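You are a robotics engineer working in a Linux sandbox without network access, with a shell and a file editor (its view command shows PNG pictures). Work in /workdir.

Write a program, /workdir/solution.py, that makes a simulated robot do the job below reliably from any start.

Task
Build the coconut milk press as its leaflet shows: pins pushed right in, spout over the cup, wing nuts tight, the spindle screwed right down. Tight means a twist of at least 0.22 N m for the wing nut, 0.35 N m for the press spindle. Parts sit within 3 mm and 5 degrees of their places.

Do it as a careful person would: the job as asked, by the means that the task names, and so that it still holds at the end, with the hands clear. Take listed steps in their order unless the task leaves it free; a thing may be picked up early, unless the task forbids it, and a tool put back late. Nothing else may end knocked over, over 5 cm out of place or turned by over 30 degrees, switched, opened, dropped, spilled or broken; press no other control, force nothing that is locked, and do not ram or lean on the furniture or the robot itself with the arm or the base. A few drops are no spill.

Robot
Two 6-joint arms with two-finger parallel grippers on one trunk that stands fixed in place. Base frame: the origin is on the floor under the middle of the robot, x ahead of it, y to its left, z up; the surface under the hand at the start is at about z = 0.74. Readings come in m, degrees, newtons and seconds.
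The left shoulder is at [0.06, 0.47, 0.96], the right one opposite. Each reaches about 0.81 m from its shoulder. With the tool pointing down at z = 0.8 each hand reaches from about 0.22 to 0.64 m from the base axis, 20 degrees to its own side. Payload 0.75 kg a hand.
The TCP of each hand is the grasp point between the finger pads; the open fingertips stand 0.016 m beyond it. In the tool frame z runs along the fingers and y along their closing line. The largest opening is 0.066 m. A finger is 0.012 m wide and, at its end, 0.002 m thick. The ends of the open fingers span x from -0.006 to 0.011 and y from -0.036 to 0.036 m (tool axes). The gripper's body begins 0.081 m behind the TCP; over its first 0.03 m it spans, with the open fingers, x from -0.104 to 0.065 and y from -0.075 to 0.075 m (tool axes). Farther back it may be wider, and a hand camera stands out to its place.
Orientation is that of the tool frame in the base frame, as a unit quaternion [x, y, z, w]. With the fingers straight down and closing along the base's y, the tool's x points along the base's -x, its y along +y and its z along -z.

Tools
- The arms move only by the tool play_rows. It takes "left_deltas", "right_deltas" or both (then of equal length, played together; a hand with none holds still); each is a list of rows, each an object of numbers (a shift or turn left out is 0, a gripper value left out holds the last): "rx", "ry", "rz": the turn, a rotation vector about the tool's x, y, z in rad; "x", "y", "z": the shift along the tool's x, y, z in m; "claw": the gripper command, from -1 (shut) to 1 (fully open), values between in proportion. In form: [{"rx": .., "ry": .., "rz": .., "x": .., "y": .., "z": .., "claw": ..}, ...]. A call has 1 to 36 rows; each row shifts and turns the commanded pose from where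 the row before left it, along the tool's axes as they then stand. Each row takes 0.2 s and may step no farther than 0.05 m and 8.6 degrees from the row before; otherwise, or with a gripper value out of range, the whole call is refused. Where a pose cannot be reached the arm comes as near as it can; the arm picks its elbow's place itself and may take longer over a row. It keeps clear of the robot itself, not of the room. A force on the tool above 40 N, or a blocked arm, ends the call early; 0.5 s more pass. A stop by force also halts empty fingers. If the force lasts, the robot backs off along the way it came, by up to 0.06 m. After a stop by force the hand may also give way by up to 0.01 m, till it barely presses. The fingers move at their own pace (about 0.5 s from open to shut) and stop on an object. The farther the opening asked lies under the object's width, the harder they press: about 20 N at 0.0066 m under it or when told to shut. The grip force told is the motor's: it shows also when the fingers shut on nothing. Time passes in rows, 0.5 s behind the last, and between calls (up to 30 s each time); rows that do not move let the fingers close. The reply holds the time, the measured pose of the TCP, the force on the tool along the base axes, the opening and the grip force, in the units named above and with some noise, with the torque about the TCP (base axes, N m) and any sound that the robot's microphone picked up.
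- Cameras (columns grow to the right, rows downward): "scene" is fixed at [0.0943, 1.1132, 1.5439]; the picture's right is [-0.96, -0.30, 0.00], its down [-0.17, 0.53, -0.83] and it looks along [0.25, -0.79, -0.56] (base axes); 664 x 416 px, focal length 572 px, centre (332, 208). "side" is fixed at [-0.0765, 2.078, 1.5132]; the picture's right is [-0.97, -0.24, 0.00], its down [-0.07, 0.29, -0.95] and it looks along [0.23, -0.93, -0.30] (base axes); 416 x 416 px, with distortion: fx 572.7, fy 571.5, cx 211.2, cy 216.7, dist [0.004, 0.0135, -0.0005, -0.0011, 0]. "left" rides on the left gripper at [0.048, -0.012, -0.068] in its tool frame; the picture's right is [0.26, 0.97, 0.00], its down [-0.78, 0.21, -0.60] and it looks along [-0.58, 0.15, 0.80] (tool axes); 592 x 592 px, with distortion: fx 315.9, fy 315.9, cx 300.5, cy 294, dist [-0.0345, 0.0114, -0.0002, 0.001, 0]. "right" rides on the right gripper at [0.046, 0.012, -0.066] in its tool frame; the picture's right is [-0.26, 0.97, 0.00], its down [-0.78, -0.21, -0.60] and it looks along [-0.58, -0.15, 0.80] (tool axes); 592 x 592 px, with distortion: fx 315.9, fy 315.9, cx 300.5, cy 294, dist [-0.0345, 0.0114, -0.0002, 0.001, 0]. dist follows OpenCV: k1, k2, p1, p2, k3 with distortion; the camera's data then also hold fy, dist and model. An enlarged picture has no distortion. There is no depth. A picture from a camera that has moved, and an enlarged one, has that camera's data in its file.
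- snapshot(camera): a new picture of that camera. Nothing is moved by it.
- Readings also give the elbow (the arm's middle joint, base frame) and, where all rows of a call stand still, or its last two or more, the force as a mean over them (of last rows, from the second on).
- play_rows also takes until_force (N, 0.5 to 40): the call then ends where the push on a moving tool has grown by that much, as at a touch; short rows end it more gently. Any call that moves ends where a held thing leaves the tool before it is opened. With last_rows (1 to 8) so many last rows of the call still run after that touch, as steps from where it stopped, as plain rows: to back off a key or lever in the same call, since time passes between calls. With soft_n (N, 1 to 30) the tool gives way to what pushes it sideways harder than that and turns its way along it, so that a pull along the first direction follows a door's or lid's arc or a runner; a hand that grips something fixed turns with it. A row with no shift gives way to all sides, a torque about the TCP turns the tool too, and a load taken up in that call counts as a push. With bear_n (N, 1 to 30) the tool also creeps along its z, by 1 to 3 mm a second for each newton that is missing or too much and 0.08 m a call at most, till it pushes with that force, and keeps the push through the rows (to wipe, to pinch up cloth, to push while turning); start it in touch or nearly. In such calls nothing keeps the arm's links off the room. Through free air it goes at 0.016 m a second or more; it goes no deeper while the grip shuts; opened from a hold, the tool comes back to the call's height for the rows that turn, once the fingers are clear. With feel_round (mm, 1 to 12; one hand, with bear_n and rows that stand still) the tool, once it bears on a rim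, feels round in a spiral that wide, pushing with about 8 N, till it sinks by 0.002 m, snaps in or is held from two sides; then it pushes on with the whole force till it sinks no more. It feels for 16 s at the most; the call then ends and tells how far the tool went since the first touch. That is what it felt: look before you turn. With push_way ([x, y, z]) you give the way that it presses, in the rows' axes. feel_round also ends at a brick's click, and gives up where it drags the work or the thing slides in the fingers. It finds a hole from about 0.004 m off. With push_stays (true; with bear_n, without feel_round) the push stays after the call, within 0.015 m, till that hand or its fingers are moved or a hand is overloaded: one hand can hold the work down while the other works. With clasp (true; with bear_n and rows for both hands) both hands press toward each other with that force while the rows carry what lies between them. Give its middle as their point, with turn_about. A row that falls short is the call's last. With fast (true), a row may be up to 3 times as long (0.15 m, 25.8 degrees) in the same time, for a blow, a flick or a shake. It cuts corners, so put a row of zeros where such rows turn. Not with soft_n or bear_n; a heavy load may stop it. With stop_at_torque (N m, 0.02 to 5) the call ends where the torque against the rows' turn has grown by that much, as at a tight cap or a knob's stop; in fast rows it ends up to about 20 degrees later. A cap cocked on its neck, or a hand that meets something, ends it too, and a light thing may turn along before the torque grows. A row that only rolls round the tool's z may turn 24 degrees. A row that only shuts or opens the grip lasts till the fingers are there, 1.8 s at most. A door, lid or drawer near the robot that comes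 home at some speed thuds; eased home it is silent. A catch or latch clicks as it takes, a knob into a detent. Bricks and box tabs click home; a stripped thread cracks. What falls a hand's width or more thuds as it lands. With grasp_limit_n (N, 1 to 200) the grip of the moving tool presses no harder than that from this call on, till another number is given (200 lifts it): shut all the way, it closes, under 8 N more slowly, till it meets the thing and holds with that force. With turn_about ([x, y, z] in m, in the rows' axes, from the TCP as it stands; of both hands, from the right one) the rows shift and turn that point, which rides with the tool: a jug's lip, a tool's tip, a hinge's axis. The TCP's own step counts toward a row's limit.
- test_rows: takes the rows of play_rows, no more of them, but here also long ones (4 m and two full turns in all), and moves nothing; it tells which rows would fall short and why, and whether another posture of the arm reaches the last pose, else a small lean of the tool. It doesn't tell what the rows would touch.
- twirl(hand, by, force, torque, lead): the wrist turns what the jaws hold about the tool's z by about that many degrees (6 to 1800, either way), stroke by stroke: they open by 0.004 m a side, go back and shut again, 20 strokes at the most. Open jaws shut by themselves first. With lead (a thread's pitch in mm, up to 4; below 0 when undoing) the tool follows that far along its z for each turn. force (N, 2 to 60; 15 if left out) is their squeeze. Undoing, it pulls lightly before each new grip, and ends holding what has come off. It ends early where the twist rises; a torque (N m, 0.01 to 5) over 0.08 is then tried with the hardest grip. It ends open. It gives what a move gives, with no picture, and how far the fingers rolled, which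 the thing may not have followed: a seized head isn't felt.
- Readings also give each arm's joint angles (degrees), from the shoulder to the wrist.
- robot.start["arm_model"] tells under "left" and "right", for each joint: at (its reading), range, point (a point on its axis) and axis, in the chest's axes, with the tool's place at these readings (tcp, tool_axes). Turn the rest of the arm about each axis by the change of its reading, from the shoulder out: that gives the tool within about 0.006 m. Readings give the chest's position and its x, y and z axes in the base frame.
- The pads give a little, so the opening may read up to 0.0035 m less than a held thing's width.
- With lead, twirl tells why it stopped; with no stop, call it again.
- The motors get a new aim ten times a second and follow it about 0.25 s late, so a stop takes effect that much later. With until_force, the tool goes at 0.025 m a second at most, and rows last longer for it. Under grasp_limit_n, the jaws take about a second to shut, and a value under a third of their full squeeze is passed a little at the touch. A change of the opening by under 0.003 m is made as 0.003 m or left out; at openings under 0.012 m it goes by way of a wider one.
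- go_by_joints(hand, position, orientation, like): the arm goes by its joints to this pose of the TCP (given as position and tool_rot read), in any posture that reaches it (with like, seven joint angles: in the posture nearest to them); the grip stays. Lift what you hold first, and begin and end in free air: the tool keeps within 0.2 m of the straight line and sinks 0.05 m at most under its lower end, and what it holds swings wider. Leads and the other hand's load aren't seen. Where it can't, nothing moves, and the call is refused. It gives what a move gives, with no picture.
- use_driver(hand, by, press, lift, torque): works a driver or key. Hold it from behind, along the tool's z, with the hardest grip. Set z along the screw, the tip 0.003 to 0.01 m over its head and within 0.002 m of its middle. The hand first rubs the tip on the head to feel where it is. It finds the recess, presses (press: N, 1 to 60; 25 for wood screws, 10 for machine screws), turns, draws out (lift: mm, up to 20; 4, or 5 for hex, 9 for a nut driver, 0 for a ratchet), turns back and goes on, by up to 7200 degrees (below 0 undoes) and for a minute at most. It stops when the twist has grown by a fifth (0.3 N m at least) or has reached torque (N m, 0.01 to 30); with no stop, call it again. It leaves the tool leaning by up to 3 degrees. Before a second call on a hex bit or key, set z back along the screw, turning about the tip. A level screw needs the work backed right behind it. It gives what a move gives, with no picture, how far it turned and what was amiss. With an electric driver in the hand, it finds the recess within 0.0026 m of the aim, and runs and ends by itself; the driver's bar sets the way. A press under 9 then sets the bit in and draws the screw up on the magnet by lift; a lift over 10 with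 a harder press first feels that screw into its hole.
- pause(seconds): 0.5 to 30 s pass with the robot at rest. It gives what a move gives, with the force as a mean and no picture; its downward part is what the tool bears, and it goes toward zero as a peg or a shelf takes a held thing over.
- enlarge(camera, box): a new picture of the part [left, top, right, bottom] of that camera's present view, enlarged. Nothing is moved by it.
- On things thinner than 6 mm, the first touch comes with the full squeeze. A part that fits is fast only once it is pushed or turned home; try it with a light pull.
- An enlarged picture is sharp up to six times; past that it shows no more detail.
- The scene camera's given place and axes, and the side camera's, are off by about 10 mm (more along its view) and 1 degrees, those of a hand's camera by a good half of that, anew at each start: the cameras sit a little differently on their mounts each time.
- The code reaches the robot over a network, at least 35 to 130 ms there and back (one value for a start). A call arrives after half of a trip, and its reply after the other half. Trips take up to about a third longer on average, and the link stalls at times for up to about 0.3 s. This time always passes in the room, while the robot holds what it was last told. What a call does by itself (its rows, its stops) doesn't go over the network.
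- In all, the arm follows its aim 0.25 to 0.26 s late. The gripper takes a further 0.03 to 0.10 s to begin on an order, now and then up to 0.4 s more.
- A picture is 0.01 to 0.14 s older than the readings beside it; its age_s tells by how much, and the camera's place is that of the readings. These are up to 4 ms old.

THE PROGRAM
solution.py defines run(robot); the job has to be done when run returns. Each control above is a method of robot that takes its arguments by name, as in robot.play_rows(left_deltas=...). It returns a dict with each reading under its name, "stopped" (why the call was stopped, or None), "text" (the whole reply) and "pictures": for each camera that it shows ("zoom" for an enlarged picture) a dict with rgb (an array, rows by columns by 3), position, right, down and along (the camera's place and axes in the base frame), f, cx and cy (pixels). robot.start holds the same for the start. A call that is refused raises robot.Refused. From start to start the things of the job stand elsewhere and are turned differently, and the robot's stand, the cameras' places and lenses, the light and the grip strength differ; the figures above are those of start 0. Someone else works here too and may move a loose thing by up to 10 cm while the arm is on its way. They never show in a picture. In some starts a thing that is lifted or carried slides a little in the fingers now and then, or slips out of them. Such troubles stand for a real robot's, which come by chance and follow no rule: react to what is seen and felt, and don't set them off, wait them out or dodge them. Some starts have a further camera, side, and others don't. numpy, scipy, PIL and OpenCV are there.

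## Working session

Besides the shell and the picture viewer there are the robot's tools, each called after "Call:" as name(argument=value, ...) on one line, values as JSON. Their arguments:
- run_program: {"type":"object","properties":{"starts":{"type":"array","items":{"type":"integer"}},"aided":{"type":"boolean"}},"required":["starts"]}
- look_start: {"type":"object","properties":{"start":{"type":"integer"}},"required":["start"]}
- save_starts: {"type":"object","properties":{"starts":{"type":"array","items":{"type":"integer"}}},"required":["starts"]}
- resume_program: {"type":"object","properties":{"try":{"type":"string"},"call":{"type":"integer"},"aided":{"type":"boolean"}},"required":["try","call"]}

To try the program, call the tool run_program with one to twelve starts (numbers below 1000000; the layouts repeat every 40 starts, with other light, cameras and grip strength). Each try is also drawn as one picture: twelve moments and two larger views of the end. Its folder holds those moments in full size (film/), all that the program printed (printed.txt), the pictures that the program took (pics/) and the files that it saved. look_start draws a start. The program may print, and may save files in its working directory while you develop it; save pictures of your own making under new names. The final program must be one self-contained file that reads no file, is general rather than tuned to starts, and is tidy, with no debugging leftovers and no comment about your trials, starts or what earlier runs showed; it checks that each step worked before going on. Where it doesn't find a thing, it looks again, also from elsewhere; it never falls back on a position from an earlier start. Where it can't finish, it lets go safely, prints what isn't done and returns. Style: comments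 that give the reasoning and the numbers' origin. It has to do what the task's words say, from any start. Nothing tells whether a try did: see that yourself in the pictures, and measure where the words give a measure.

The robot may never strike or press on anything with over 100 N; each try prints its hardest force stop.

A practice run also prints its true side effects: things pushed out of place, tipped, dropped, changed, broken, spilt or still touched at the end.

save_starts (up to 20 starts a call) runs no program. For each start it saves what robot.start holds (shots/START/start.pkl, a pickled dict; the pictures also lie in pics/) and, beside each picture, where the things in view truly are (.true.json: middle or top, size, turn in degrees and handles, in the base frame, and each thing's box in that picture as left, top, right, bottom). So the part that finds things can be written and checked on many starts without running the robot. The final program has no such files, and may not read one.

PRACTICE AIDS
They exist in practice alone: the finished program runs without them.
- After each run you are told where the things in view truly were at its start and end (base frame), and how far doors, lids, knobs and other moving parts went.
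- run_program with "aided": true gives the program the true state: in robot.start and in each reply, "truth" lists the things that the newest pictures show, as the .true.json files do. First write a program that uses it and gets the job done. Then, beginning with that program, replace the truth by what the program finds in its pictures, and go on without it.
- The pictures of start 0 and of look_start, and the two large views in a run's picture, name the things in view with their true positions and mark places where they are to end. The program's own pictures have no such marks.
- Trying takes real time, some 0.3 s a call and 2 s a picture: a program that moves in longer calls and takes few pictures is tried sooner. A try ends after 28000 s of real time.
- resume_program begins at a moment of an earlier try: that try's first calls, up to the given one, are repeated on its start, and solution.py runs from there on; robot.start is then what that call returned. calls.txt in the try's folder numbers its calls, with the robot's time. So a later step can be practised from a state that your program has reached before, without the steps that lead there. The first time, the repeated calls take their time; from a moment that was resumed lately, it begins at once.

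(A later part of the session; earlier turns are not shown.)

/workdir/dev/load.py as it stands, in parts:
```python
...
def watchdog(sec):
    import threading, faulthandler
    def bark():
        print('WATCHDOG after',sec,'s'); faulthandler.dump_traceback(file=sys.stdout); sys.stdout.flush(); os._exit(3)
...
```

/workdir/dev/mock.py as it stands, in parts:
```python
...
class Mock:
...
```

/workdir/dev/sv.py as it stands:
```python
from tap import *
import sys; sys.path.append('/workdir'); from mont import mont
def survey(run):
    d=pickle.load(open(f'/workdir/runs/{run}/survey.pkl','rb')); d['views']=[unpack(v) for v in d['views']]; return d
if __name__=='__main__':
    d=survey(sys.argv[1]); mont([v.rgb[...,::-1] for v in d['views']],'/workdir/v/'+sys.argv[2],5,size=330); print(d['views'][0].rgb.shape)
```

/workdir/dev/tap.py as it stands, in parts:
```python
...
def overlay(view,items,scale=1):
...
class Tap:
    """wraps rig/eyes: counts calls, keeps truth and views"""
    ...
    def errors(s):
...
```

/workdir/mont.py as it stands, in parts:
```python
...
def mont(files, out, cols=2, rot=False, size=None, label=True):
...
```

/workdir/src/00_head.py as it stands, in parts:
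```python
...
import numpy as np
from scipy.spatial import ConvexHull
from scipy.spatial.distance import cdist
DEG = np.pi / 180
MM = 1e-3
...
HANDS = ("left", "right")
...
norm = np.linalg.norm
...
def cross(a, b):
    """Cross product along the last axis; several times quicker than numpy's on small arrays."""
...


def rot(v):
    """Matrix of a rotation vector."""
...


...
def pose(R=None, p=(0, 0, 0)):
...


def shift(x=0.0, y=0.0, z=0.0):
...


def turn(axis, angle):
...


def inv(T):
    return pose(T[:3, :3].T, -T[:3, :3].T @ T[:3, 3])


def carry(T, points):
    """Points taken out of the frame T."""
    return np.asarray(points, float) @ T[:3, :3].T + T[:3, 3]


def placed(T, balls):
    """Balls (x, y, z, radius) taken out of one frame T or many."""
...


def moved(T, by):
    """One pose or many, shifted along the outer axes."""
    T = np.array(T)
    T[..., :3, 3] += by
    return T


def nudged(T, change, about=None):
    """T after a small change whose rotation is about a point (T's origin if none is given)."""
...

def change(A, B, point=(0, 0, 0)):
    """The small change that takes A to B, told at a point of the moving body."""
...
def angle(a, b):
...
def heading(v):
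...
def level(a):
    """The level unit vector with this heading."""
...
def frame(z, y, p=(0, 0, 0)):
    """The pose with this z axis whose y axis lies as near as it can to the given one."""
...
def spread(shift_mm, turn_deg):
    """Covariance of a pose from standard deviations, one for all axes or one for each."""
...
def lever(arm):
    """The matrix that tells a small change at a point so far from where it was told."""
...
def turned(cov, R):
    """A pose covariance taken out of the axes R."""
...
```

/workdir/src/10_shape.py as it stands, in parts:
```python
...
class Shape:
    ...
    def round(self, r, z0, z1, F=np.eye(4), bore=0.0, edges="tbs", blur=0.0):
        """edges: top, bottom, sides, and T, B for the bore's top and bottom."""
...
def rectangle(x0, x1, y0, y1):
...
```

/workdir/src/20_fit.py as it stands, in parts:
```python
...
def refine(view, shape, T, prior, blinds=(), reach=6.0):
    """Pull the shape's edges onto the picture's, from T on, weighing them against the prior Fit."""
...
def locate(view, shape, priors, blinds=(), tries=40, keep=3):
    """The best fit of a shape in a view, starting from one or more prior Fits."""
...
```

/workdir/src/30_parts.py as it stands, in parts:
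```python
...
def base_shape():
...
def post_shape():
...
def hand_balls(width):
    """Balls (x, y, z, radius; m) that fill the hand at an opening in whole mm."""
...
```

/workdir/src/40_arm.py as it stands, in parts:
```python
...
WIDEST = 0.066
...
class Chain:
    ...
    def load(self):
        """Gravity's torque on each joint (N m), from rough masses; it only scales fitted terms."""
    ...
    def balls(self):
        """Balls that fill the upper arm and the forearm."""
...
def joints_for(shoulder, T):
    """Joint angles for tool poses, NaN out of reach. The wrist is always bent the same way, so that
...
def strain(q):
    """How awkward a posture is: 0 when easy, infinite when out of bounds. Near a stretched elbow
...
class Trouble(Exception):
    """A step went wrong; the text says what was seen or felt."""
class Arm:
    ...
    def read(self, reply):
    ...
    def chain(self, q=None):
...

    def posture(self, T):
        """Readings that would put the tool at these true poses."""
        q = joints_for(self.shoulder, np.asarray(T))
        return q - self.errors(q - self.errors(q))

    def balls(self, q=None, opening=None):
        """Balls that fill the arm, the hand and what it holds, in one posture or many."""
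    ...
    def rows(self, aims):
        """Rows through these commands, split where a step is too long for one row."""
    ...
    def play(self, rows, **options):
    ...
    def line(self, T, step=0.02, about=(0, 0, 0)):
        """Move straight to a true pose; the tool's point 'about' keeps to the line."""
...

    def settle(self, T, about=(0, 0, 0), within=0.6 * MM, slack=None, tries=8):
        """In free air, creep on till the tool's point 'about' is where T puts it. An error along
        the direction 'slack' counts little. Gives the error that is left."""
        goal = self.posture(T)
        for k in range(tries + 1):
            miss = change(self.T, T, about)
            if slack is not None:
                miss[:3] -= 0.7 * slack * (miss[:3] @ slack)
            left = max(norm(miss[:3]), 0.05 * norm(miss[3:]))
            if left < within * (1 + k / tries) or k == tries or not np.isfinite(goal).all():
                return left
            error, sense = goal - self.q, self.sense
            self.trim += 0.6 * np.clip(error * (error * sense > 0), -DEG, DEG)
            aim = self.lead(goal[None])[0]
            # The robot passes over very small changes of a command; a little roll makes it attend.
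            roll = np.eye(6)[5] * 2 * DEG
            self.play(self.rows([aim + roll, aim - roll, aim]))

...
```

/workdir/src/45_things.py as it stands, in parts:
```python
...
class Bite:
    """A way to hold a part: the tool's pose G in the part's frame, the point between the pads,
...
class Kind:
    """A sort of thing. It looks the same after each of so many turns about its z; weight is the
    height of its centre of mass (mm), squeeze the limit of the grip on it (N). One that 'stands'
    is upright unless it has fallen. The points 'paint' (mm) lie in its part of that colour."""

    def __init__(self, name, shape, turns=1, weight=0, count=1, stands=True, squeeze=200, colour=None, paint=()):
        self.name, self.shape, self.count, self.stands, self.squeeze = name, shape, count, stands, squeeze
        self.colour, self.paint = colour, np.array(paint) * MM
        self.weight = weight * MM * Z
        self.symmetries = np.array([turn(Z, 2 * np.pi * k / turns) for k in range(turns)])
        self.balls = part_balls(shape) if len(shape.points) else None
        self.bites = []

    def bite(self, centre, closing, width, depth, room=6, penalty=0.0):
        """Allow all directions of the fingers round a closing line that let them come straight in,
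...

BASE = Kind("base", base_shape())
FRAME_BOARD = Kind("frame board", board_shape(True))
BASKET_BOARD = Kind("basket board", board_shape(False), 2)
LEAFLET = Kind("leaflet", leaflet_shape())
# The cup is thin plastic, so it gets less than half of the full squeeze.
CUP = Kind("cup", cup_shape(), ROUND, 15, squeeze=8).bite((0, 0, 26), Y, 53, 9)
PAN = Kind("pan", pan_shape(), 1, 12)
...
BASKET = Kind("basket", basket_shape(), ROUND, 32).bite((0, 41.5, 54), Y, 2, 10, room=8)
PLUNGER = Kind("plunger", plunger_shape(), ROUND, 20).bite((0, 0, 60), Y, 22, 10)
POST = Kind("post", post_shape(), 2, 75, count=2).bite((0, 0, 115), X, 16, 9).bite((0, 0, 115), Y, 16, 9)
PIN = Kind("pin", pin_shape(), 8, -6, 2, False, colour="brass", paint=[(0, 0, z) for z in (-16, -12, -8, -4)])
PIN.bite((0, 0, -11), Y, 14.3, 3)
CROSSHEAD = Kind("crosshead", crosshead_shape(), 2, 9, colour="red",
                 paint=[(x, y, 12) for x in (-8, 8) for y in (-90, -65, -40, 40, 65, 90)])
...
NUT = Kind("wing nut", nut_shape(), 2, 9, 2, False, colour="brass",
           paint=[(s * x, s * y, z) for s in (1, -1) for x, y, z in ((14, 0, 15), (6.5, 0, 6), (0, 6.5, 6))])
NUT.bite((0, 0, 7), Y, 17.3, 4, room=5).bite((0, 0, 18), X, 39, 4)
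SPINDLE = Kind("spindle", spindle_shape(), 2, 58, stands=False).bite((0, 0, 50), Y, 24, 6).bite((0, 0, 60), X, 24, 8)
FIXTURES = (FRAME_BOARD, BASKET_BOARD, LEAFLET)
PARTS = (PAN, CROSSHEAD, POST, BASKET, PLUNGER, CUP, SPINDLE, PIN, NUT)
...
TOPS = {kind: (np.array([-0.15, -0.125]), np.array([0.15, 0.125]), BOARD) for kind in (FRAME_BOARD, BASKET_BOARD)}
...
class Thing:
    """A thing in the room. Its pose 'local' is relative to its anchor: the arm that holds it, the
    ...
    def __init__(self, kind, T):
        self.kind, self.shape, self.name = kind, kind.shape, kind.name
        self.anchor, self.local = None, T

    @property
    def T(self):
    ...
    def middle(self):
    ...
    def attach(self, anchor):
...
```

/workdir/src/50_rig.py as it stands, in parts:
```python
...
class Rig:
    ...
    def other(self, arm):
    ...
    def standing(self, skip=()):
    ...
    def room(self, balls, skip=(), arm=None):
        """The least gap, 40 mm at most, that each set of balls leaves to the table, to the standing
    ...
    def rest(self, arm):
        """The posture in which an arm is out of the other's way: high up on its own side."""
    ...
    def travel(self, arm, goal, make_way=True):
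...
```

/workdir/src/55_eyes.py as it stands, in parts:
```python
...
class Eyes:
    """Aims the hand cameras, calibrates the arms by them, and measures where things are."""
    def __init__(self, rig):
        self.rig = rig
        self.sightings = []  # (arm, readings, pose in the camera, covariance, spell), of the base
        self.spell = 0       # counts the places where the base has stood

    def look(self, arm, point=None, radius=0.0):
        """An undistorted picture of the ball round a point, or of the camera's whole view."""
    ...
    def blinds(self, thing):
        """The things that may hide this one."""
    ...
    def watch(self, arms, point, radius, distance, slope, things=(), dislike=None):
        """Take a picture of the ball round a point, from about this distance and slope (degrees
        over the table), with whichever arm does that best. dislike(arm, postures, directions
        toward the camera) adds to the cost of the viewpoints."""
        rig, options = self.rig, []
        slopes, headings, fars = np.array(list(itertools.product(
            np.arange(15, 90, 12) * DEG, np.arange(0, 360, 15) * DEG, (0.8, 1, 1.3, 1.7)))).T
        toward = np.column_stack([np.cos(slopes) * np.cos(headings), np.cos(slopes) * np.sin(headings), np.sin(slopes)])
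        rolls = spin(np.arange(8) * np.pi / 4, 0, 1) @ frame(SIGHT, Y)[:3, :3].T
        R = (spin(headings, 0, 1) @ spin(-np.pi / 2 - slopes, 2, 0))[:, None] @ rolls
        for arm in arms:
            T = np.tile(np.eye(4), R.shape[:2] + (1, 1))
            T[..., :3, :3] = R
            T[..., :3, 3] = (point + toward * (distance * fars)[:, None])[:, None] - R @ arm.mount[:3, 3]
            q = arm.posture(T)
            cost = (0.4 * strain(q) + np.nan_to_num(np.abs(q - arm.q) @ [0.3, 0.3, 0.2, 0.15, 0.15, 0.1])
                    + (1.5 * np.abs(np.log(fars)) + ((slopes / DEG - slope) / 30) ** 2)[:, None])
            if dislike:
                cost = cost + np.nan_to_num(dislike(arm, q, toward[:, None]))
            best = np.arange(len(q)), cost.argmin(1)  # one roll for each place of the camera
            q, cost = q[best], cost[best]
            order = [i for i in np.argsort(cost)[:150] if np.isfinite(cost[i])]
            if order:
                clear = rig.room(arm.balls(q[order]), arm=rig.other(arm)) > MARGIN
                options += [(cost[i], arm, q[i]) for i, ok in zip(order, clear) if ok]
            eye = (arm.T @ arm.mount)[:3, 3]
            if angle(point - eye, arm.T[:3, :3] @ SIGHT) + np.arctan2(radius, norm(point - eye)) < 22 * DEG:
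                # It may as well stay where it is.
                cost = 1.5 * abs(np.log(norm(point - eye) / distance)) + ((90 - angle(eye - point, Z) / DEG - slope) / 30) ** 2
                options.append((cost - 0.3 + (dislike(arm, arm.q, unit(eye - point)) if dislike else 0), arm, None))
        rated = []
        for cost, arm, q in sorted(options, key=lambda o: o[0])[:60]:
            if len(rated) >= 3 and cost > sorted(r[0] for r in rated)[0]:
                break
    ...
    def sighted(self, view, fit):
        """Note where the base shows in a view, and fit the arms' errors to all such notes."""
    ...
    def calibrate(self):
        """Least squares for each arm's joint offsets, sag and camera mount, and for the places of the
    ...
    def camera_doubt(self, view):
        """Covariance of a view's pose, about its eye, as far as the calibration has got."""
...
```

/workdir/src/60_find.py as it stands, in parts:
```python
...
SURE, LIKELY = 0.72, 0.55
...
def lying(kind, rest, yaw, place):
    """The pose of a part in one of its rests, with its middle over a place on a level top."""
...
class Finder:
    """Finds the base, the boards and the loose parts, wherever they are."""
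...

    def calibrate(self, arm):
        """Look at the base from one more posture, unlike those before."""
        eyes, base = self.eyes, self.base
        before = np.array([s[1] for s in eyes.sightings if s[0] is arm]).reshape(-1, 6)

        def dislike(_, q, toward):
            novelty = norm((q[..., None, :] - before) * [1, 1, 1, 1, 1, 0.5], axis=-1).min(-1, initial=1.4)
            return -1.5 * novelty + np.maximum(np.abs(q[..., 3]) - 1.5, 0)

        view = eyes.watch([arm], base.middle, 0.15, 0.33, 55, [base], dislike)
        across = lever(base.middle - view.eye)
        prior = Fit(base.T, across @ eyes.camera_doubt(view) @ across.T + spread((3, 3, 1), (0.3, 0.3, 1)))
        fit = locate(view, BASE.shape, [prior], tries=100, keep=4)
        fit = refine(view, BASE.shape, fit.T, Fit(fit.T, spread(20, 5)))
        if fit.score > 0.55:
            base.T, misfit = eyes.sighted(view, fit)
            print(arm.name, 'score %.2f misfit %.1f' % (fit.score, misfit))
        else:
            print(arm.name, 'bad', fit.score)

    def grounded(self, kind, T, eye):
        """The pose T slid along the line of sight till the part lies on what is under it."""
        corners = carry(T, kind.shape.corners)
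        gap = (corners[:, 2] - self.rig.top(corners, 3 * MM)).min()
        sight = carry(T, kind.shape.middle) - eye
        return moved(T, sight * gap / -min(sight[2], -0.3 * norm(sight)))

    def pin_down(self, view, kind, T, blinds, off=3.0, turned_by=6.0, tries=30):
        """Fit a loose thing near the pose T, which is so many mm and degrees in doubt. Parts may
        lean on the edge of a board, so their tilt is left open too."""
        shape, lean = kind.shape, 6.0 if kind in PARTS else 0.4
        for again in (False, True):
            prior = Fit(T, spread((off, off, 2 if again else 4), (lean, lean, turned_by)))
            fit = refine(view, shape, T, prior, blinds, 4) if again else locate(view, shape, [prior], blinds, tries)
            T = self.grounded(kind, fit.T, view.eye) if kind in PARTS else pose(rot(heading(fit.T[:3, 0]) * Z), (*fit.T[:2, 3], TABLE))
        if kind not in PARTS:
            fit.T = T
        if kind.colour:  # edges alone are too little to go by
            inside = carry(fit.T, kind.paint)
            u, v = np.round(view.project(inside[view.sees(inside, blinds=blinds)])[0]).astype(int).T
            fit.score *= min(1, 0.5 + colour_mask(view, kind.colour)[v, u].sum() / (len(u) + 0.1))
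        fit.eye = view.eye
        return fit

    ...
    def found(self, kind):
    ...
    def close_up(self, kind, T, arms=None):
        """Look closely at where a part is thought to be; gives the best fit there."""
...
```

Call:
run_program(starts=[2,3,5,6], aided=true)

```text
start 2: the program crashed; ended at 79 s after 43 calls; force stops 0; side effects: none; picture: runs/015_start2/film.png
truly, at the start (base frame, m): press base middle [0.417, -0.035, 0.768], turned -92.0 degrees; white milk cup middle [0.298, 0.365, 0.767], turned -137.0 degrees; drip pan middle [0.456, 0.236, 0.763], turned -170.0 degrees; press basket middle [0.626, 0.322, 0.777], turned 92.0 degrees; press plunger middle [0.588, 0.153, 0.783], turned 90.0 degrees; press post middle [0.513, -0.215, 0.831], turned -88.0 degrees; locking pin middle [0.283, -0.178, 0.755], turned -16.0 degrees; press post middle [0.515, -0.275, 0.831], turned -88.0 degrees; locking pin middle [0.332, -0.294, 0.755], turned -51.0 degrees; press crosshead middle [0.427, -0.304, 0.761], turned -88.0 degrees; wing nut middle [0.286, -0.427, 0.756], turned 97.0 degrees; wing nut middle [0.359, -0.392, 0.756], turned 22.0 degrees; press spindle middle [0.544, -0.391, 0.76], turned 113.0 degrees; press frame board middle [0.417, -0.304, 0.765], turned -88.0 degrees; press basket board middle [0.436, 0.284, 0.744], turned -95.0 degrees
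truly, at the end (base frame, m): press base middle [0.417, -0.035, 0.768], turned -92.0 degrees; white milk cup middle [0.298, 0.365, 0.767], turned -137.0 degrees; drip pan middle [0.456, 0.236, 0.763], turned -170.0 degrees; press basket middle [0.626, 0.322, 0.777], turned 92.0 degrees; press plunger middle [0.588, 0.153, 0.783], turned 90.0 degrees; press post middle [0.513, -0.215, 0.831], turned -88.0 degrees; locking pin middle [0.283, -0.178, 0.755], turned -16.0 degrees; press post middle [0.515, -0.275, 0.831], turned -88.0 degrees; locking pin middle [0.332, -0.294, 0.755], turned -51.0 degrees; press crosshead middle [0.427, -0.304, 0.761], turned -88.0 degrees; wing nut middle [0.286, -0.427, 0.756], turned 97.0 degrees; wing nut middle [0.359, -0.392, 0.756], turned 22.0 degrees; press spindle middle [0.544, -0.391, 0.76], turned 113.0 degrees; press frame board middle [0.417, -0.304, 0.765], turned -88.0 degrees; stirrer pan middle [0.63, -0.615, 0.776], turned -90.0 degrees; press basket board middle [0.436, 0.284, 0.744], turned -95.0 degrees
Traceback (most recent call last):
  File "solution.py", line 6, in run
    try: F.survey()
         ~~~~~~~~^^
  File "/workdir/src/60_find.py", line 254, in survey
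    self.find((FRAME_BOARD, BASKET_BOARD, *PARTS))
    ~~~~~~~~~^^^^^^^^^^^^^^^^^^^^^^^^^^^^^^^^^^^^^
  File "/workdir/src/60_find.py", line 237, in find
    self.search(views, kind, thorough)
    ~~~~~~~~~~~^^^^^^^^^^^^^^^^^^^^^^^
  File "/workdir/src/60_find.py", line 215, in search
    fit = self.close_up(kind, fit.T) if kind in PARTS else fit
          ~~~~~~~~~~~~~^^^^^^^^^^^^^
  File "/workdir/src/60_find.py", line 188, in close_up
    view = self.eyes.watch(arms or self.rig.arms, guess.middle, guess.shape.size + 0.02, 0.17 + guess.shape.size, 60, [guess])
  File "/workdir/src/55_eyes.py", line 92, in watch
    raise Trouble("no camera can be brought to look there")
tap.Trouble: no camera can be brought to look there

start 3: the program ran to its end; ended at 108 s after 66 calls; force stops 0; side effects: none; picture: runs/015_start3/film.png
truly, at the start (base frame, m): press base middle [0.509, 0.005, 0.768], turned -88.0 degrees; white milk cup middle [0.519, 0.212, 0.766], turned -50.0 degrees; drip pan middle [0.357, 0.492, 0.758], turned -175.0 degrees; press basket middle [0.335, 0.291, 0.78], turned -111.0 degrees; press plunger middle [0.324, 0.148, 0.777], turned 91.0 degrees; press post middle [0.556, -0.164, 0.831], turned -85.0 degrees; locking pin middle [0.393, -0.194, 0.755], turned -177.0 degrees; press post middle [0.561, -0.223, 0.831], turned -85.0 degrees; locking pin middle [0.355, -0.275, 0.755], turned 110.0 degrees; press crosshead middle [0.473, -0.256, 0.761], turned -85.0 degrees; wing nut middle [0.354, -0.386, 0.756], turned -102.0 degrees; wing nut middle [0.434, -0.361, 0.756], turned 77.0 degrees; press spindle middle [0.62, -0.39, 0.752], turned 126.0 degrees; press frame board middle [0.463, -0.257, 0.765], turned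 -85.0 degrees; press basket board middle [0.448, 0.341, 0.744], turned -88.0 degrees
truly, at the end (base frame, m): press base middle [0.509, 0.005, 0.768], turned -88.0 degrees; white milk cup middle [0.519, 0.212, 0.766], turned -50.0 degrees; drip pan middle [0.357, 0.492, 0.758], turned -175.0 degrees; press basket middle [0.335, 0.291, 0.78], turned -111.0 degrees; press plunger middle [0.324, 0.148, 0.777], turned 91.0 degrees; press post middle [0.556, -0.164, 0.831], turned -85.0 degrees; locking pin middle [0.393, -0.194, 0.755], turned -177.0 degrees; press post middle [0.561, -0.223, 0.831], turned -85.0 degrees; locking pin middle [0.355, -0.275, 0.755], turned 110.0 degrees; press crosshead middle [0.473, -0.256, 0.761], turned -85.0 degrees; wing nut middle [0.354, -0.386, 0.756], turned -102.0 degrees; wing nut middle [0.434, -0.361, 0.756], turned 77.0 degrees; press spindle middle [0.62, -0.39, 0.752], turned 126.0 degrees; press frame board middle [0.463, -0.257, 0.765], turned -85.0 degrees; stirrer pan middle [0.68, -0.565, 0.776], turned -90.0 degrees; press basket board middle [0.448, 0.341, 0.744], turned -88.0 degrees
missing [] 30 views 114 s base [-9, 2, 0]; leaflet [-4, 8, 0]; frame board [-6, 2, 0]; basket board [-10, 3, 0]; pan [-11, 3, -1]; crosshead [-7, 2, 0]; post [-6, 1, -2]; basket [-10, 2, 3]; plunger [-12, 5, 3]; cup [-11, 3, 2]; pin [-8, 2, 1]; pin [-7, 3, 2]; wing nut [-4, 5, 6]; wing nut [-6, 5, 5]; post [-7, 4, -3]; spindle [-6, 2, -3]

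start 5: the program ran to its end; ended at 124 s after 70 calls; force stops 0; side effects: none; picture: runs/015_start5/film.png
truly, at the start (base frame, m): press base middle [0.492, -0.052, 0.768], turned -96.0 degrees; white milk cup middle [0.542, 0.278, 0.767], turned -159.0 degrees; drip pan middle [0.404, 0.172, 0.763], turned -83.0 degrees; press basket middle [0.462, 0.386, 0.777], turned 94.0 degrees; press plunger middle [0.627, 0.154, 0.784], turned 14.0 degrees; press post middle [0.58, -0.283, 0.831], turned -105.0 degrees; locking pin middle [0.349, -0.2, 0.755], turned -22.0 degrees; press post middle [0.564, -0.341, 0.831], turned -105.0 degrees; locking pin middle [0.376, -0.291, 0.755], turned -105.0 degrees; press crosshead middle [0.471, -0.342, 0.761], turned -105.0 degrees; wing nut middle [0.316, -0.391, 0.756], turned 179.0 degrees; wing nut middle [0.389, -0.425, 0.756], turned -7.0 degrees; press spindle middle [0.599, -0.484, 0.754], turned -156.0 degrees; press frame board middle [0.461, -0.339, 0.765], turned -105.0 degrees; press basket board middle [0.456, 0.229, 0.744], turned -83.0 degrees
truly, at the end (base frame, m): press base middle [0.492, -0.052, 0.768], turned -96.0 degrees; white milk cup middle [0.542, 0.278, 0.767], turned -159.0 degrees; drip pan middle [0.404, 0.172, 0.763], turned -83.0 degrees; press basket middle [0.462, 0.386, 0.777], turned 94.0 degrees; press plunger middle [0.627, 0.154, 0.784], turned 14.0 degrees; press post middle [0.58, -0.283, 0.831], turned -105.0 degrees; locking pin middle [0.349, -0.2, 0.755], turned -22.0 degrees; press post middle [0.564, -0.341, 0.831], turned -105.0 degrees; locking pin middle [0.376, -0.291, 0.755], turned -105.0 degrees; press crosshead middle [0.471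, -0.342, 0.761], turned -105.0 degrees; wing nut middle [0.316, -0.391, 0.756], turned 179.0 degrees; wing nut middle [0.389, -0.425, 0.756], turned -7.0 degrees; press spindle middle [0.599, -0.484, 0.754], turned -156.0 degrees; press frame board middle [0.461, -0.339, 0.765], turned -105.0 degrees; stirrer pan middle [0.68, -0.665, 0.776], turned -90.0 degrees; press basket board middle [0.456, 0.229, 0.744], turned -83.0 degrees
missing [] 32 views 128 s base [-3, 0, 0]; leaflet [8, -11, 0]; frame board [-3, -2, 0]; basket board [-3, 0, 0]; pan [-2, 0, -1]; crosshead [-5, -1, 0]; post [-2, 0, -4]; post [-3, 1, -2]; basket [-4, 0, 3]; cup [-4, 0, 2]; pin [-4, 1, 2]; pin [-4, 1, 2]; wing nut [-1, 4, 6]; wing nut [0, 2, 6]; plunger [-2, -1, -1]; spindle [-1, 1, -2]

start 6: the program crashed; ended at 66 s after 36 calls; force stops 0; side effects: none; picture: runs/015_start6/film.png
truly, at the start (base frame, m): press base middle [0.495, 0.085, 0.768], turned -83.0 degrees; white milk cup middle [0.37, 0.49, 0.767], turned 81.0 degrees; drip pan middle [0.353, 0.321, 0.763], turned -13.0 degrees; press basket middle [0.567, 0.475, 0.78], turned 179.0 degrees; press plunger middle [0.587, 0.345, 0.785], turned -72.0 degrees; press post middle [0.585, -0.133, 0.831], turned -89.0 degrees; locking pin middle [0.313, -0.218, 0.747], turned 65.0 degrees; press post middle [0.586, -0.193, 0.831], turned -89.0 degrees; locking pin middle [0.392, -0.245, 0.755], turned -72.0 degrees; press crosshead middle [0.497, -0.219, 0.761], turned -89.0 degrees; wing nut middle [0.355, -0.317, 0.756], turned 171.0 degrees; wing nut middle [0.472, -0.387, 0.748], turned 105.0 degrees; press spindle middle [0.588, -0.349, 0.76], turned 177.0 degrees; press frame board middle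 [0.487, -0.22, 0.765], turned -89.0 degrees; press basket board middle [0.47, 0.391, 0.744], turned -92.0 degrees
truly, at the end (base frame, m): press base middle [0.495, 0.085, 0.768], turned -83.0 degrees; white milk cup middle [0.37, 0.49, 0.767], turned 81.0 degrees; drip pan middle [0.353, 0.321, 0.763], turned -13.0 degrees; press basket middle [0.567, 0.475, 0.78], turned 179.0 degrees; press plunger middle [0.587, 0.345, 0.785], turned -72.0 degrees; press post middle [0.585, -0.133, 0.831], turned -89.0 degrees; locking pin middle [0.313, -0.218, 0.747], turned 65.0 degrees; press post middle [0.586, -0.193, 0.831], turned -89.0 degrees; locking pin middle [0.392, -0.245, 0.755], turned -72.0 degrees; press crosshead middle [0.497, -0.219, 0.761], turned -89.0 degrees; wing nut middle [0.355, -0.317, 0.756], turned 171.0 degrees; wing nut middle [0.472, -0.387, 0.748], turned 105.0 degrees; press spindle middle [0.588, -0.349, 0.76], turned 177.0 degrees; press basket board middle [0.47, 0.391, 0.744], turned -92.0 degrees; press frame board middle [0.487, -0.22, 0.765], turned -89.0 degrees; blue syrup pan middle [0.69, 0.68, 0.777], turned 0.0 degrees
Traceback (most recent call last):
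  File "solution.py", line 6, in run
    try: F.survey()
         ~~~~~~~~^^
  File "/workdir/src/60_find.py", line 254, in survey
    self.find((FRAME_BOARD, BASKET_BOARD, *PARTS))
    ~~~~~~~~~^^^^^^^^^^^^^^^^^^^^^^^^^^^^^^^^^^^^^
  File "/workdir/src/60_find.py", line 237, in find
    self.search(views, kind, thorough)
    ~~~~~~~~~~~^^^^^^^^^^^^^^^^^^^^^^^
  File "/workdir/src/60_find.py", line 215, in search
    fit = self.close_up(kind, fit.T) if kind in PARTS else fit
          ~~~~~~~~~~~~~^^^^^^^^^^^^^
  File "/workdir/src/60_find.py", line 188, in close_up
    view = self.eyes.watch(arms or self.rig.arms, guess.middle, guess.shape.size + 0.02, 0.17 + guess.shape.size, 60, [guess])
  File "/workdir/src/55_eyes.py", line 92, in watch
    raise Trouble("no camera can be brought to look there")
tap.Trouble: no camera can be brought to look there
```

```bash
cd /workdir; python3 - <<'E'
p='src/55_eyes.py'; s=open(p).read()
a=s.index('            best = np.arange(len(q))'); b=s.index('            eye = (arm.T @ arm.mount)')
s=s[:a]+'''            # A first sieve: the fingertips, the rail's ends and the case on the gripper's back.
            outposts = np.array([[0, 0, 0, 15], [0, 70, -94, 15], [0, -70, -94, 15], [-78, 0, -127, 31]]) * MM
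            cost[rig.room(placed(T, outposts), arm=rig.other(arm)) < MARGIN] = np.inf
            best = np.arange(len(q)), cost.argmin(1)  # one roll for each place of the camera
            q, cost = q[best], cost[best]
            order = [i for i in np.argsort(cost)[:100] if np.isfinite(cost[i])]
            if order:
                clear = rig.room(arm.balls(q[order]), arm=rig.other(arm)) > MARGIN
                options += [(cost[i], arm, q[i]) for i, ok in zip(order, clear) if ok]
'''+s[b:]
s=s.replace("(0.8, 1, 1.3, 1.7)","(0.8, 1, 1.3, 1.7, 2.2)")
open(p,'w').write(s)
E
cut -c1-150 runs/015_start3/log.txt | grep -v "\[\]" | tail -52 | head -60;  grep -h "close\|first\|misfit" runs/015_start5/log.txt | tr '\n' ';'; tail -4 runs/015_start5/log.txt
```

```text
first 0.7605757611936623
left score 0.82 misfit 0.3
right score 0.82 misfit 0.1
left score 0.71 misfit 4.0
right score 0.81 misfit 0.9
left score 0.79 misfit 2.0
right score 0.73 misfit 0.5
left score 0.75 misfit 1.7
right score 0.76 misfit 0.8
leaflet 0.3s [(0.77, [815, 14, 872]), (0.69, [816, 13, 872]), (0.61, [813, 12, 872]), (0.6, [811, 11, 872])]
frame board 1.5s [(0.52, [438, 344, 765]), (0.21, [746, 268, 765]), (0.19, [385, 607, 765]), (0.12, [429, 290, 765])]
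frame board 1.7s [(0.77, [456, -254, 765]), (0.77, [456, -254, 765]), (0.46, [305, -268, 765]), (0.24, [428, -220, 765])]
basket board 0.7s [(0.77, [438, 344, 744]), (0.77, [438, 344, 744]), (0.25, [745, 273, 744]), (0.25, [383, 599, 744])]
pan 2.1s [(0.8, [345, 494, 756]), (0.79, [345, 494, 756]), (0.69, [359, 480, 758]), (0.69, [359, 480, 758])]
crosshead 0.2s [(0.85, [466, -254, 760]), (0.17, [438, -112, 760])]
post 0.6s [(0.6, [548, -161, 829]), (0.57, [546, -160, 829]), (0.57, [554, -221, 829]), (0.56, [553, -221, 829])]
  close post 0.67
basket 0.2s [(0.79, [324, 292, 782]), (0.79, [324, 292, 782]), (0.79, [324, 292, 782]), (0.79, [324, 292, 782])]
plunger 0.2s [(0.82, [311, 152, 779]), (0.34, [520, 226, 789]), (0.31, [519, 224, 786]), (0.27, [326, 295, 787])]
cup 0.3s [(0.79, [508, 214, 767]), (0.79, [508, 214, 767]), (0.77, [508, 214, 766]), (0.74, [509, 213, 765])]
spindle 1.1s [(0.29, [290, 220, 755]), (0.28, [571, 438, 759]), (0.25, [286, 345, 754]), (0.18, [562, 181, 754])]
spindle 1.3s [(0.44, [600, -380, 760]), (0.4, [214, -585, 759]), (0.39, [214, -585, 759]), (0.39, [214, -585, 759])]
pin 0.2s [(0.37, [643, 713, 746]), (0.35, [245, 366, 749]), (0.23, [245, 292, 748]), (0.23, [603, 777, 747])]
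pin 0.2s [(0.67, [384, -192, 755]), (0.6, [348, -274, 755]), (0.41, [334, -383, 755]), (0.36, [438, -374, 756])]
  close pin 0.74
  close pin 0.78
wing nut 1.3s [(0.32, [607, 759, 750]), (0.32, [618, 707, 749]), (0.31, [614, 799, 748]), (0.31, [622, 717, 753])]
wing nut 0.7s [(0.68, [348, -385, 756]), (0.66, [348, -384, 756]), (0.66, [348, -384, 756]), (0.64, [426, -359, 757])]
  close wing nut 0.77
  close wing nut 0.7
post 0.2s [(0.71, [551, -222, 830]), (0.71, [551, -221, 830]), (0.64, [547, -162, 828]), (0.63, [547, -162, 828])]
  close post 0.71
spindle 0.7s [(0.33, [328, 413, 759]), (0.32, [328, 413, 759]), (0.32, [442, 474, 756]), (0.3, [444, 473, 755])]
spindle 0.6s [(0.36, [601, 549, 757]), (0.36, [601, 549, 757]), (0.27, [530, 479, 758]), (0.24, [602, 524, 754])]
spindle 0.6s [(0.3, [549, 61, 767]), (0.28, [551, 103, 764]), (0.21, [421, 187, 760]), (0.2, [590, 9, 766])]
spindle 0.6s [(0.34, [445, 28, 764]), (0.34, [214, -12, 762]), (0.25, [307, 258, 762]), (0.22, [244, 256, 752])]
spindle 0.7s [(0.22, [315, -237, 760]), (0.21, [611, -59, 752]), (0.21, [521, -116, 760]), (0.2, [519, -116, 761])]
spindle 0.7s [(0.29, [800, -242, 752]), (0.24, [579, -160, 760])]
spindle 0.7s [(0.48, [612, -387, 751]), (0.47, [612, -387, 751]), (0.44, [612, -389, 755]), (0.44, [612, -389, 756])]
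spindle 0.6s [(0.23, [464, -343, 763]), (0.22, [447, -344, 759]), (0.22, [292, -201, 759]), (0.2, [336, -279, 759])]
  close spindle 0.56
[-0.41  0.09 -0.1 ]
[-0.5   0.09 -0.19]
[-0.51  0.45 -0.28]
[-0.75  0.63 -0.57]
first 0.722284386080118;left score 0.70 misfit 0.4;right score 0.71 misfit 0.2;left score 0.69 misfit 3.0;right score 0.72 misfit 0.3;left score 0.70 misfit 0.9;right score 0.75 misfit 1.6;left score 0.73 misfit 0.8;right score 0.75 misfit 0.7;  close pan 0.84;  close post 0.77;  close post 0.82;  close plunger 0.55;  close pin 0.8;  close pin 0.79;  close wing nut 0.65;  close wing nut 0.74;  close spindle 0.61;[-0.2   0.19 -0.12]
[-0.3   0.22 -0.32]
[-0.22  0.63 -0.6 ]
[-0.46  0.81 -0.88]
```

```bash
cd /workdir/dev; cat > f2.py <<'E'
from sv import *
KINDS={k.name:k for k in (BASE,*FIXTURES,*PARTS)}
def load_run(run):
    d=survey(run); d['things']=[Thing(KINDS[n],T) for n,T in d['things'] if n in KINDS]; return d
if __name__=='__main__':
    ims=[]
    for run,idx in (('015_start3',(-1,-2,15)),('015_start5',(-1,-6,-2))):
        d=load_run(run)
        for i in idx:
            v=d['views'][i]; ims.append(overlay(v,[(t.shape,t.T) for t in d['things'] if t.kind in PARTS]))
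    mont(ims,'/workdir/v/k4.png',3,size=560)
E
python3 f2.py
```

```text
(no output)
```

View /workdir/v/k4.png

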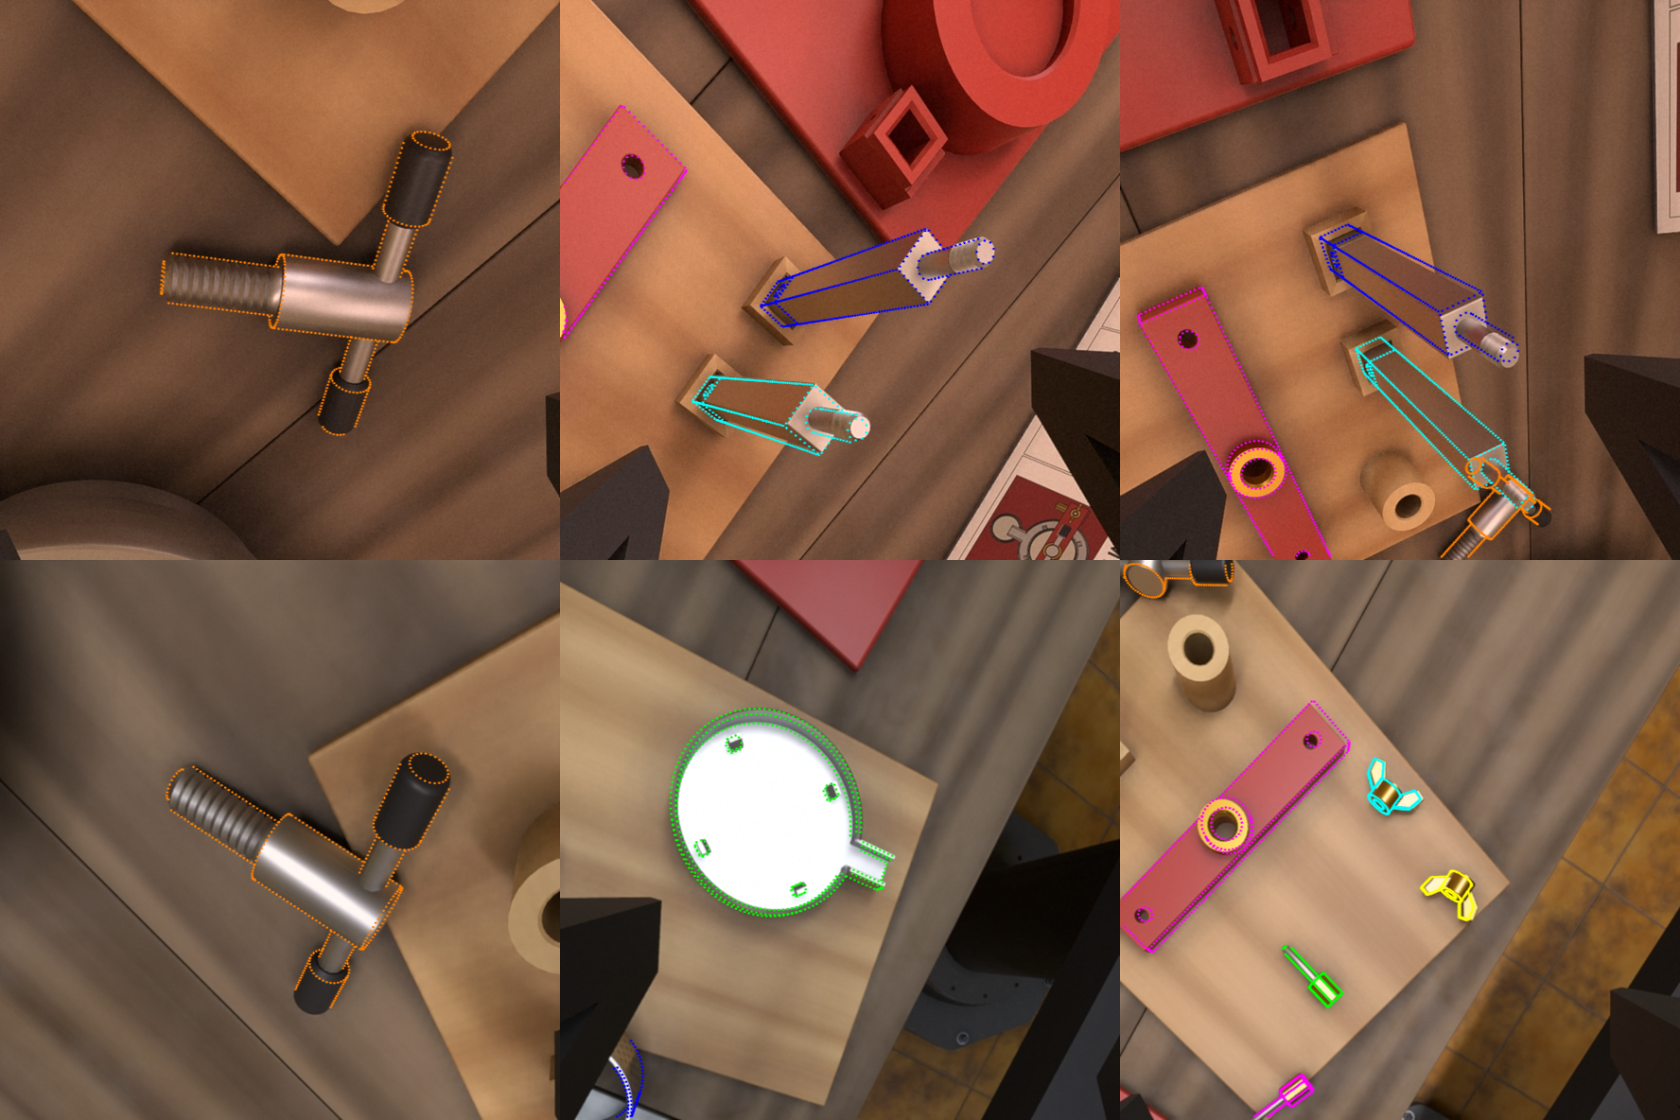

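```bash
cd /workdir; cat >> src/55_eyes.py <<'E'


class Gauge:
    """A Kalman filter for the poses of a few things near a point, fed with pictures.

    The working arm is taken as exact, so that what is left of its error goes into the poses of the
    things that it is to reach. Each picture adds its camera's pose as a further unknown.
    """

    def __init__(self, eyes, arm, point, doubts):
        """doubts gives a covariance for each thing, relative to its anchor; anchors come first."""
        self.eyes, self.arm, self.point, self.things = eyes, arm, point, list(doubts)
        self.scores = {thing: 0.0 for thing in doubts}
        inherits = np.eye(len(doubts))
        for i, thing in enumerate(doubts):
            while isinstance(thing := thing.anchor, Thing):
                inherits[i] += [t is thing for t in doubts]
        A = np.kron(inherits, np.eye(6)) @ block_diag(*(lever(point - thing.middle) for thing in doubts))
        self.P = A @ block_diag(*doubts.values()) @ A.T

    def take(self, view):
        to_point = lever(self.point - view.eye)
        camera = spread(0.3, 0.08) if view.arm is self.arm else spread(2, 0.4)
        P = block_diag(self.P, to_point @ camera @ to_point.T)
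        for i, thing in enumerate(self.things):
            H = np.kron(np.eye(len(self.things) + 1)[i] - np.eye(len(self.things) + 1)[-1], np.eye(6))
            H = lever(thing.middle - self.point) @ H
            prior = Fit(thing.T, H @ P @ H.T)
            fit = locate(view, thing.shape, [prior], self.eyes.blinds(thing), tries=60)
            score = fit.score / thing.kind.clarity
            print('      %s %s %.2f share %.2f' % (view.arm.name, thing.name, score, fit.share), change(prior.T, fit.T, thing.shape.middle) / np.repeat([MM, DEG], 3))
            self.eyes.drawn.append((view, thing.shape, fit.T))
            if score < 0.45:
                continue
            self.scores[thing] = max(self.scores[thing], score)
            # The shapes are true to about 0.1 mm, which blurs above all the distance got from them.
            sight = (thing.middle - view.eye) * (0.002 + 0.1 * MM / thing.shape.size)
            floor = spread(0.1, 0.1) + block_diag(np.outer(sight, sight), np.zeros((3, 3)))
            firm, firmer = np.linalg.inv(prior.cov), np.linalg.inv(fit.cov)
            soften = np.linalg.inv(np.eye(6) + (firmer - firm) @ floor)
            cov = np.linalg.inv(firm + soften @ (firmer - firm))
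            gain = P @ H.T @ firm
            steps = (gain @ cov @ soften @ firmer @ change(prior.T, fit.T, thing.shape.middle)).reshape(-1, 6)
            P = P + gain @ (cov - prior.cov) @ gain.T
            for other, T in zip(self.things, [nudged(t.T, step, self.point) for t, step in zip(self.things, steps)]):
                other.T = T
            view.C = nudged(view.C, steps[-1], self.point)
        self.P = P[:-6, :-6]

    def doubt(self, a, b, way):
        """The largest standard deviation of a's place against b's, and its direction. Along the
        direction 'way' it counts half."""
        H = np.kron([(t is a) - (t is b) for t in self.things], np.eye(6))[:3]
        H = (np.eye(3) - 0.5 * np.outer(way, way)) @ H
        values, vectors = np.linalg.eigh(H @ self.P @ H.T)
        return np.sqrt(values[-1]), vectors[:, -1]

    def narrow(self, a, b, way, radius, enough, arms):
        """Take pictures across the direction of most doubt till a's place against b's is known."""
        for _ in range(3):
            doubt, direction = self.doubt(a, b, way)
            print('     doubt %.2f' % (doubt / MM), direction)
            if doubt < enough:
                break
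            self.take(self.eyes.watch(arms, self.point, radius, 0.22 + radius, 35, [a, b],
                                      lambda arm, q, toward: 4 * (toward @ direction) ** 2))
        return self.doubt(a, b, way)[0]
E
python3 - <<'E'
p='src/55_eyes.py'; s=open(p).read()
s=s.replace('''        self.spell = 0 ''','''        self.drawn = []
        self.spell = 0 ''')
open(p,'w').write(s)
p='src/00_head.py'; s=open(p).read()
s=s.replace('from scipy.spatial import ConvexHull','from scipy.linalg import block_diag\nfrom scipy.spatial import ConvexHull')
s=s.replace('''def inv(T):
    return pose(T[:3, :3].T, -T[:3, :3].T @ T[:3, 3])
''','''def inv(T):
    return pose(T[:3, :3].T, -T[:3, :3].T @ T[:3, 3])


def around(T, point, v):
    """One pose or many, turned by the rotation vector v about a point."""
    return pose(rot(v), point - rot(v) @ point) @ T
''')
s=s.replace('''    """One pose or many, shifted along the outer axes."""''','''    """One pose or many, shifted along the outer axes."""''')
open(p,'w').write(s)
p='src/45_things.py'; s=open(p).read()
s=s.replace('''    is upright unless it has fallen. The points 'paint' (mm) lie in its part of that colour."""

    def __init__(self, name, shape, turns=1, weight=0, count=1, stands=True, squeeze=200, colour=None, paint=()):
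''','''    is upright unless it has fallen. The points 'paint' (mm) lie in its part of that colour. Bright
    steel mirrors the table and shows only some of its edges: that share is its clarity."""

    def __init__(self, name, shape, turns=1, weight=0, count=1, stands=True, squeeze=200, colour=None, paint=(), clarity=1.0):
''').replace("self.colour, self.paint = colour, np.array(paint) * MM","self.colour, self.paint, self.clarity = colour, np.array(paint) * MM, clarity")
s=s.replace('''BASE = Kind("base", base_shape())
''','''BASE = Kind("base", base_shape())
for _a in np.arange(0, 360, 30) * DEG:
    BASE.bite(41.2 * level(_a) + 53 * Z, level(_a), 21.5, 3)
for _y in (POST_Y, -POST_Y):
    BASE.bite((0, _y, 36), X, 32.2, 8)
''')
s=s.replace('''POST = Kind("post", post_shape(), 2, 75, count=2).bite((0, 0, 115), X, 16, 9).bite((0, 0, 115), Y, 16, 9)
''','''POST = Kind("post", post_shape(), 2, 75, 2, clarity=0.9)
for _closing in (X, Y):  # the lower the hold, the less a knock on the foot swings the post
    POST.bite((0, 0, 85), _closing, 16, 9).bite((0, 0, 115), _closing, 16, 9, penalty=0.4)
''')
s=s.replace('''2, 58, stands=False).bite((0, 0, 50), Y, 24, 6).bite((0, 0, 60), X, 24, 8)''','''2, 58, stands=False, clarity=0.78)
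SPINDLE.bite((0, 0, 50), Y, 24, 6).bite((0, 0, 60), X, 24, 8)''')
s=s.replace('''        self.anchor, self.local = None, T
''','''        self.anchor, self.local = None, T
        self.seat = None  # where it sits in the press, once that has been checked
''')
open(p,'w').write(s)
p='src/60_find.py'; s=open(p).read()
s=s.replace('''        fit.eye = view.eye
''','''        fit.eye, fit.score = view.eye, fit.score / kind.clarity
''')
open(p,'w').write(s)
p='src/40_arm.py'; s=open(p).read()
s=s.replace('''        q = joints_for(self.shoulder, np.asarray(T))
        return q - self.errors(q - self.errors(q))
''','''        q = joints_for(self.shoulder, np.asarray(T))
        return q - (self.offsets if rough else self.errors(q - self.offsets))
''').replace("def posture(self, T):","def posture(self, T, rough=False):")
s=s.replace('''    def settle(self''','''    def trace(self, poses, **options):
        """One row for each of these true poses."""
        path = np.unwrap(self.posture(poses), axis=0)
        if not np.isfinite(path).all():
            raise Trouble(f"a move is out of the {self.name} arm's reach")
        self.play(self.rows(self.lead(path)), **options)

    def relax(self):
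        """Take the push off what the tool is touching: command it to where it is."""
        self.sense = np.zeros(6)
        self.play(self.rows(self.lead(self.q[None])))

    def settle(self''')
s=s.replace('''        goal = self.posture(T)
        for k in range(tries + 1):
            miss''','''        goal = self.posture(T)
        for k in range(tries + 1):
            miss''')
open(p,'w').write(s)
E
cat > src/70_plan.py <<'E'


# ---------------------------------------------------------------- choosing holds

HOVER = 0.045  # the open hand waits this far behind a hold, where its camera sees the part


class Seat:
    """A place in the press. place() gives the part's pose there, and any of so many turns about
    its z will do. It goes in along 'way', with its point 'tip' first (part's frame, mm), for the
    last 'depth' mm. The guides are the things that it has to meet; it stays with the first.
    A part with a thread is turned by 'twist' before it is let go."""

    def __init__(self, name, kind, place, guides, depth, turns=None, tip=(0, 0, 0), way=-Z, radius=0.05, twist=0.0):
        self.name, self.kind, self.place, self.guides = name, kind, place, guides
        self.depth, self.tip, self.way, self.radius, self.twist = depth * MM, np.array(tip) * MM, way, radius, twist
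        self.turns = kind.symmetries if turns is None else np.array([turn(Z, 2 * np.pi * k / turns) for k in range(turns)])


class Spot:
    """Poses of a part (n, 4, 4) at which a hand is to take or leave it, with the way that the part
    comes out from there. Tells what each bite costs there, for either arm."""

    def __init__(self, rig, thing, poses, out=0.03 * Z, twist=0.0):
        self.rig, self.thing, self.poses, self.out, self.twist = rig, thing, poses, out, twist
        self.checked = {}

    def stations(self, G):
        """The tool's poses on the way to and from the holds G: with the part, then without."""
        turned_on = [around(G, self.poses[0][:3, 3], -Z * a) for a in np.linspace(0, self.twist, 4)[1:] if a]
        last = turned_on[-1] if turned_on else G
        return np.stack([moved(G, self.out), G, *turned_on, last @ shift(z=-0.4 * HOVER), last @ shift(z=-HOVER)], -3)

    def bounds(self, arm, grips):
        """The cost of reach alone, for each pose (rows) and grip (columns)."""
        q = arm.posture(self.stations(self.poses[:, None] @ grips), rough=True)
        jumps = np.nan_to_num(np.abs(np.diff(q, axis=-2))).max((-1, -2)) > np.pi  # past a joint's stop
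        return np.where(jumps, np.inf, strain(q).max(-1) + 0.15 * np.nan_to_num(np.abs(q[..., 1, 3])))

    def best(self, arm, grip, opening, bounds):
        """The least whole cost of a grip, and the pose that it belongs to."""
        order = [i for i in np.argsort(bounds)[:8] if np.isfinite(bounds[i])]
        if not order:
            return np.inf, None
        T = self.stations(self.poses[order] @ grip)
        balls = np.concatenate([arm.chain(arm.posture(T, rough=True)).balls(), placed(T, hand_balls(opening))], -2)
        balls[..., 3] += 8 * MM * (balls[..., 3] > 14 * MM)  # the hand's body needs more room than its fingers
        room = self.rig.room(balls, skip=[self.thing]).min(1)
        cost = np.where(room > 0.5 * MM, bounds[order] + np.clip(1 - room / (8 * MM), 0, 1) ** 2, np.inf)
        return cost.min(), self.poses[order[cost.argmin()]]


class Plan:
    """Take a part, which lies at the pose 'start', with this arm and bite, and leave it at 'end'."""

    def __init__(self, cost, arm=None, bite=None, start=None, end=None):
        self.cost, self.arm, self.bite, self.start, self.end = cost, arm, bite, start, end


class Planner:
    def __init__(self, rig):
        self.rig = rig

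    def source(self, thing, T=None):
        """Where a part is taken from. One that stands in a hole comes out along its axis."""
        T, out = thing.T if T is None else T, 0.03 * Z
        if thing.kind in (POST, SPINDLE, PLUNGER) and T[2, 2] > 0.9:
            sunk = self.rig.room(placed(T, np.array([[0, 0, z, 0] for z in np.arange(5, 70, 5) * MM])), skip=[thing])
            out = T[:3, 2] * (0.075 if sunk < 0.015 else 0.03)
        return Spot(self.rig, thing, T @ thing.kind.symmetries, out)

    def target(self, thing, seat):
        T = seat.place()
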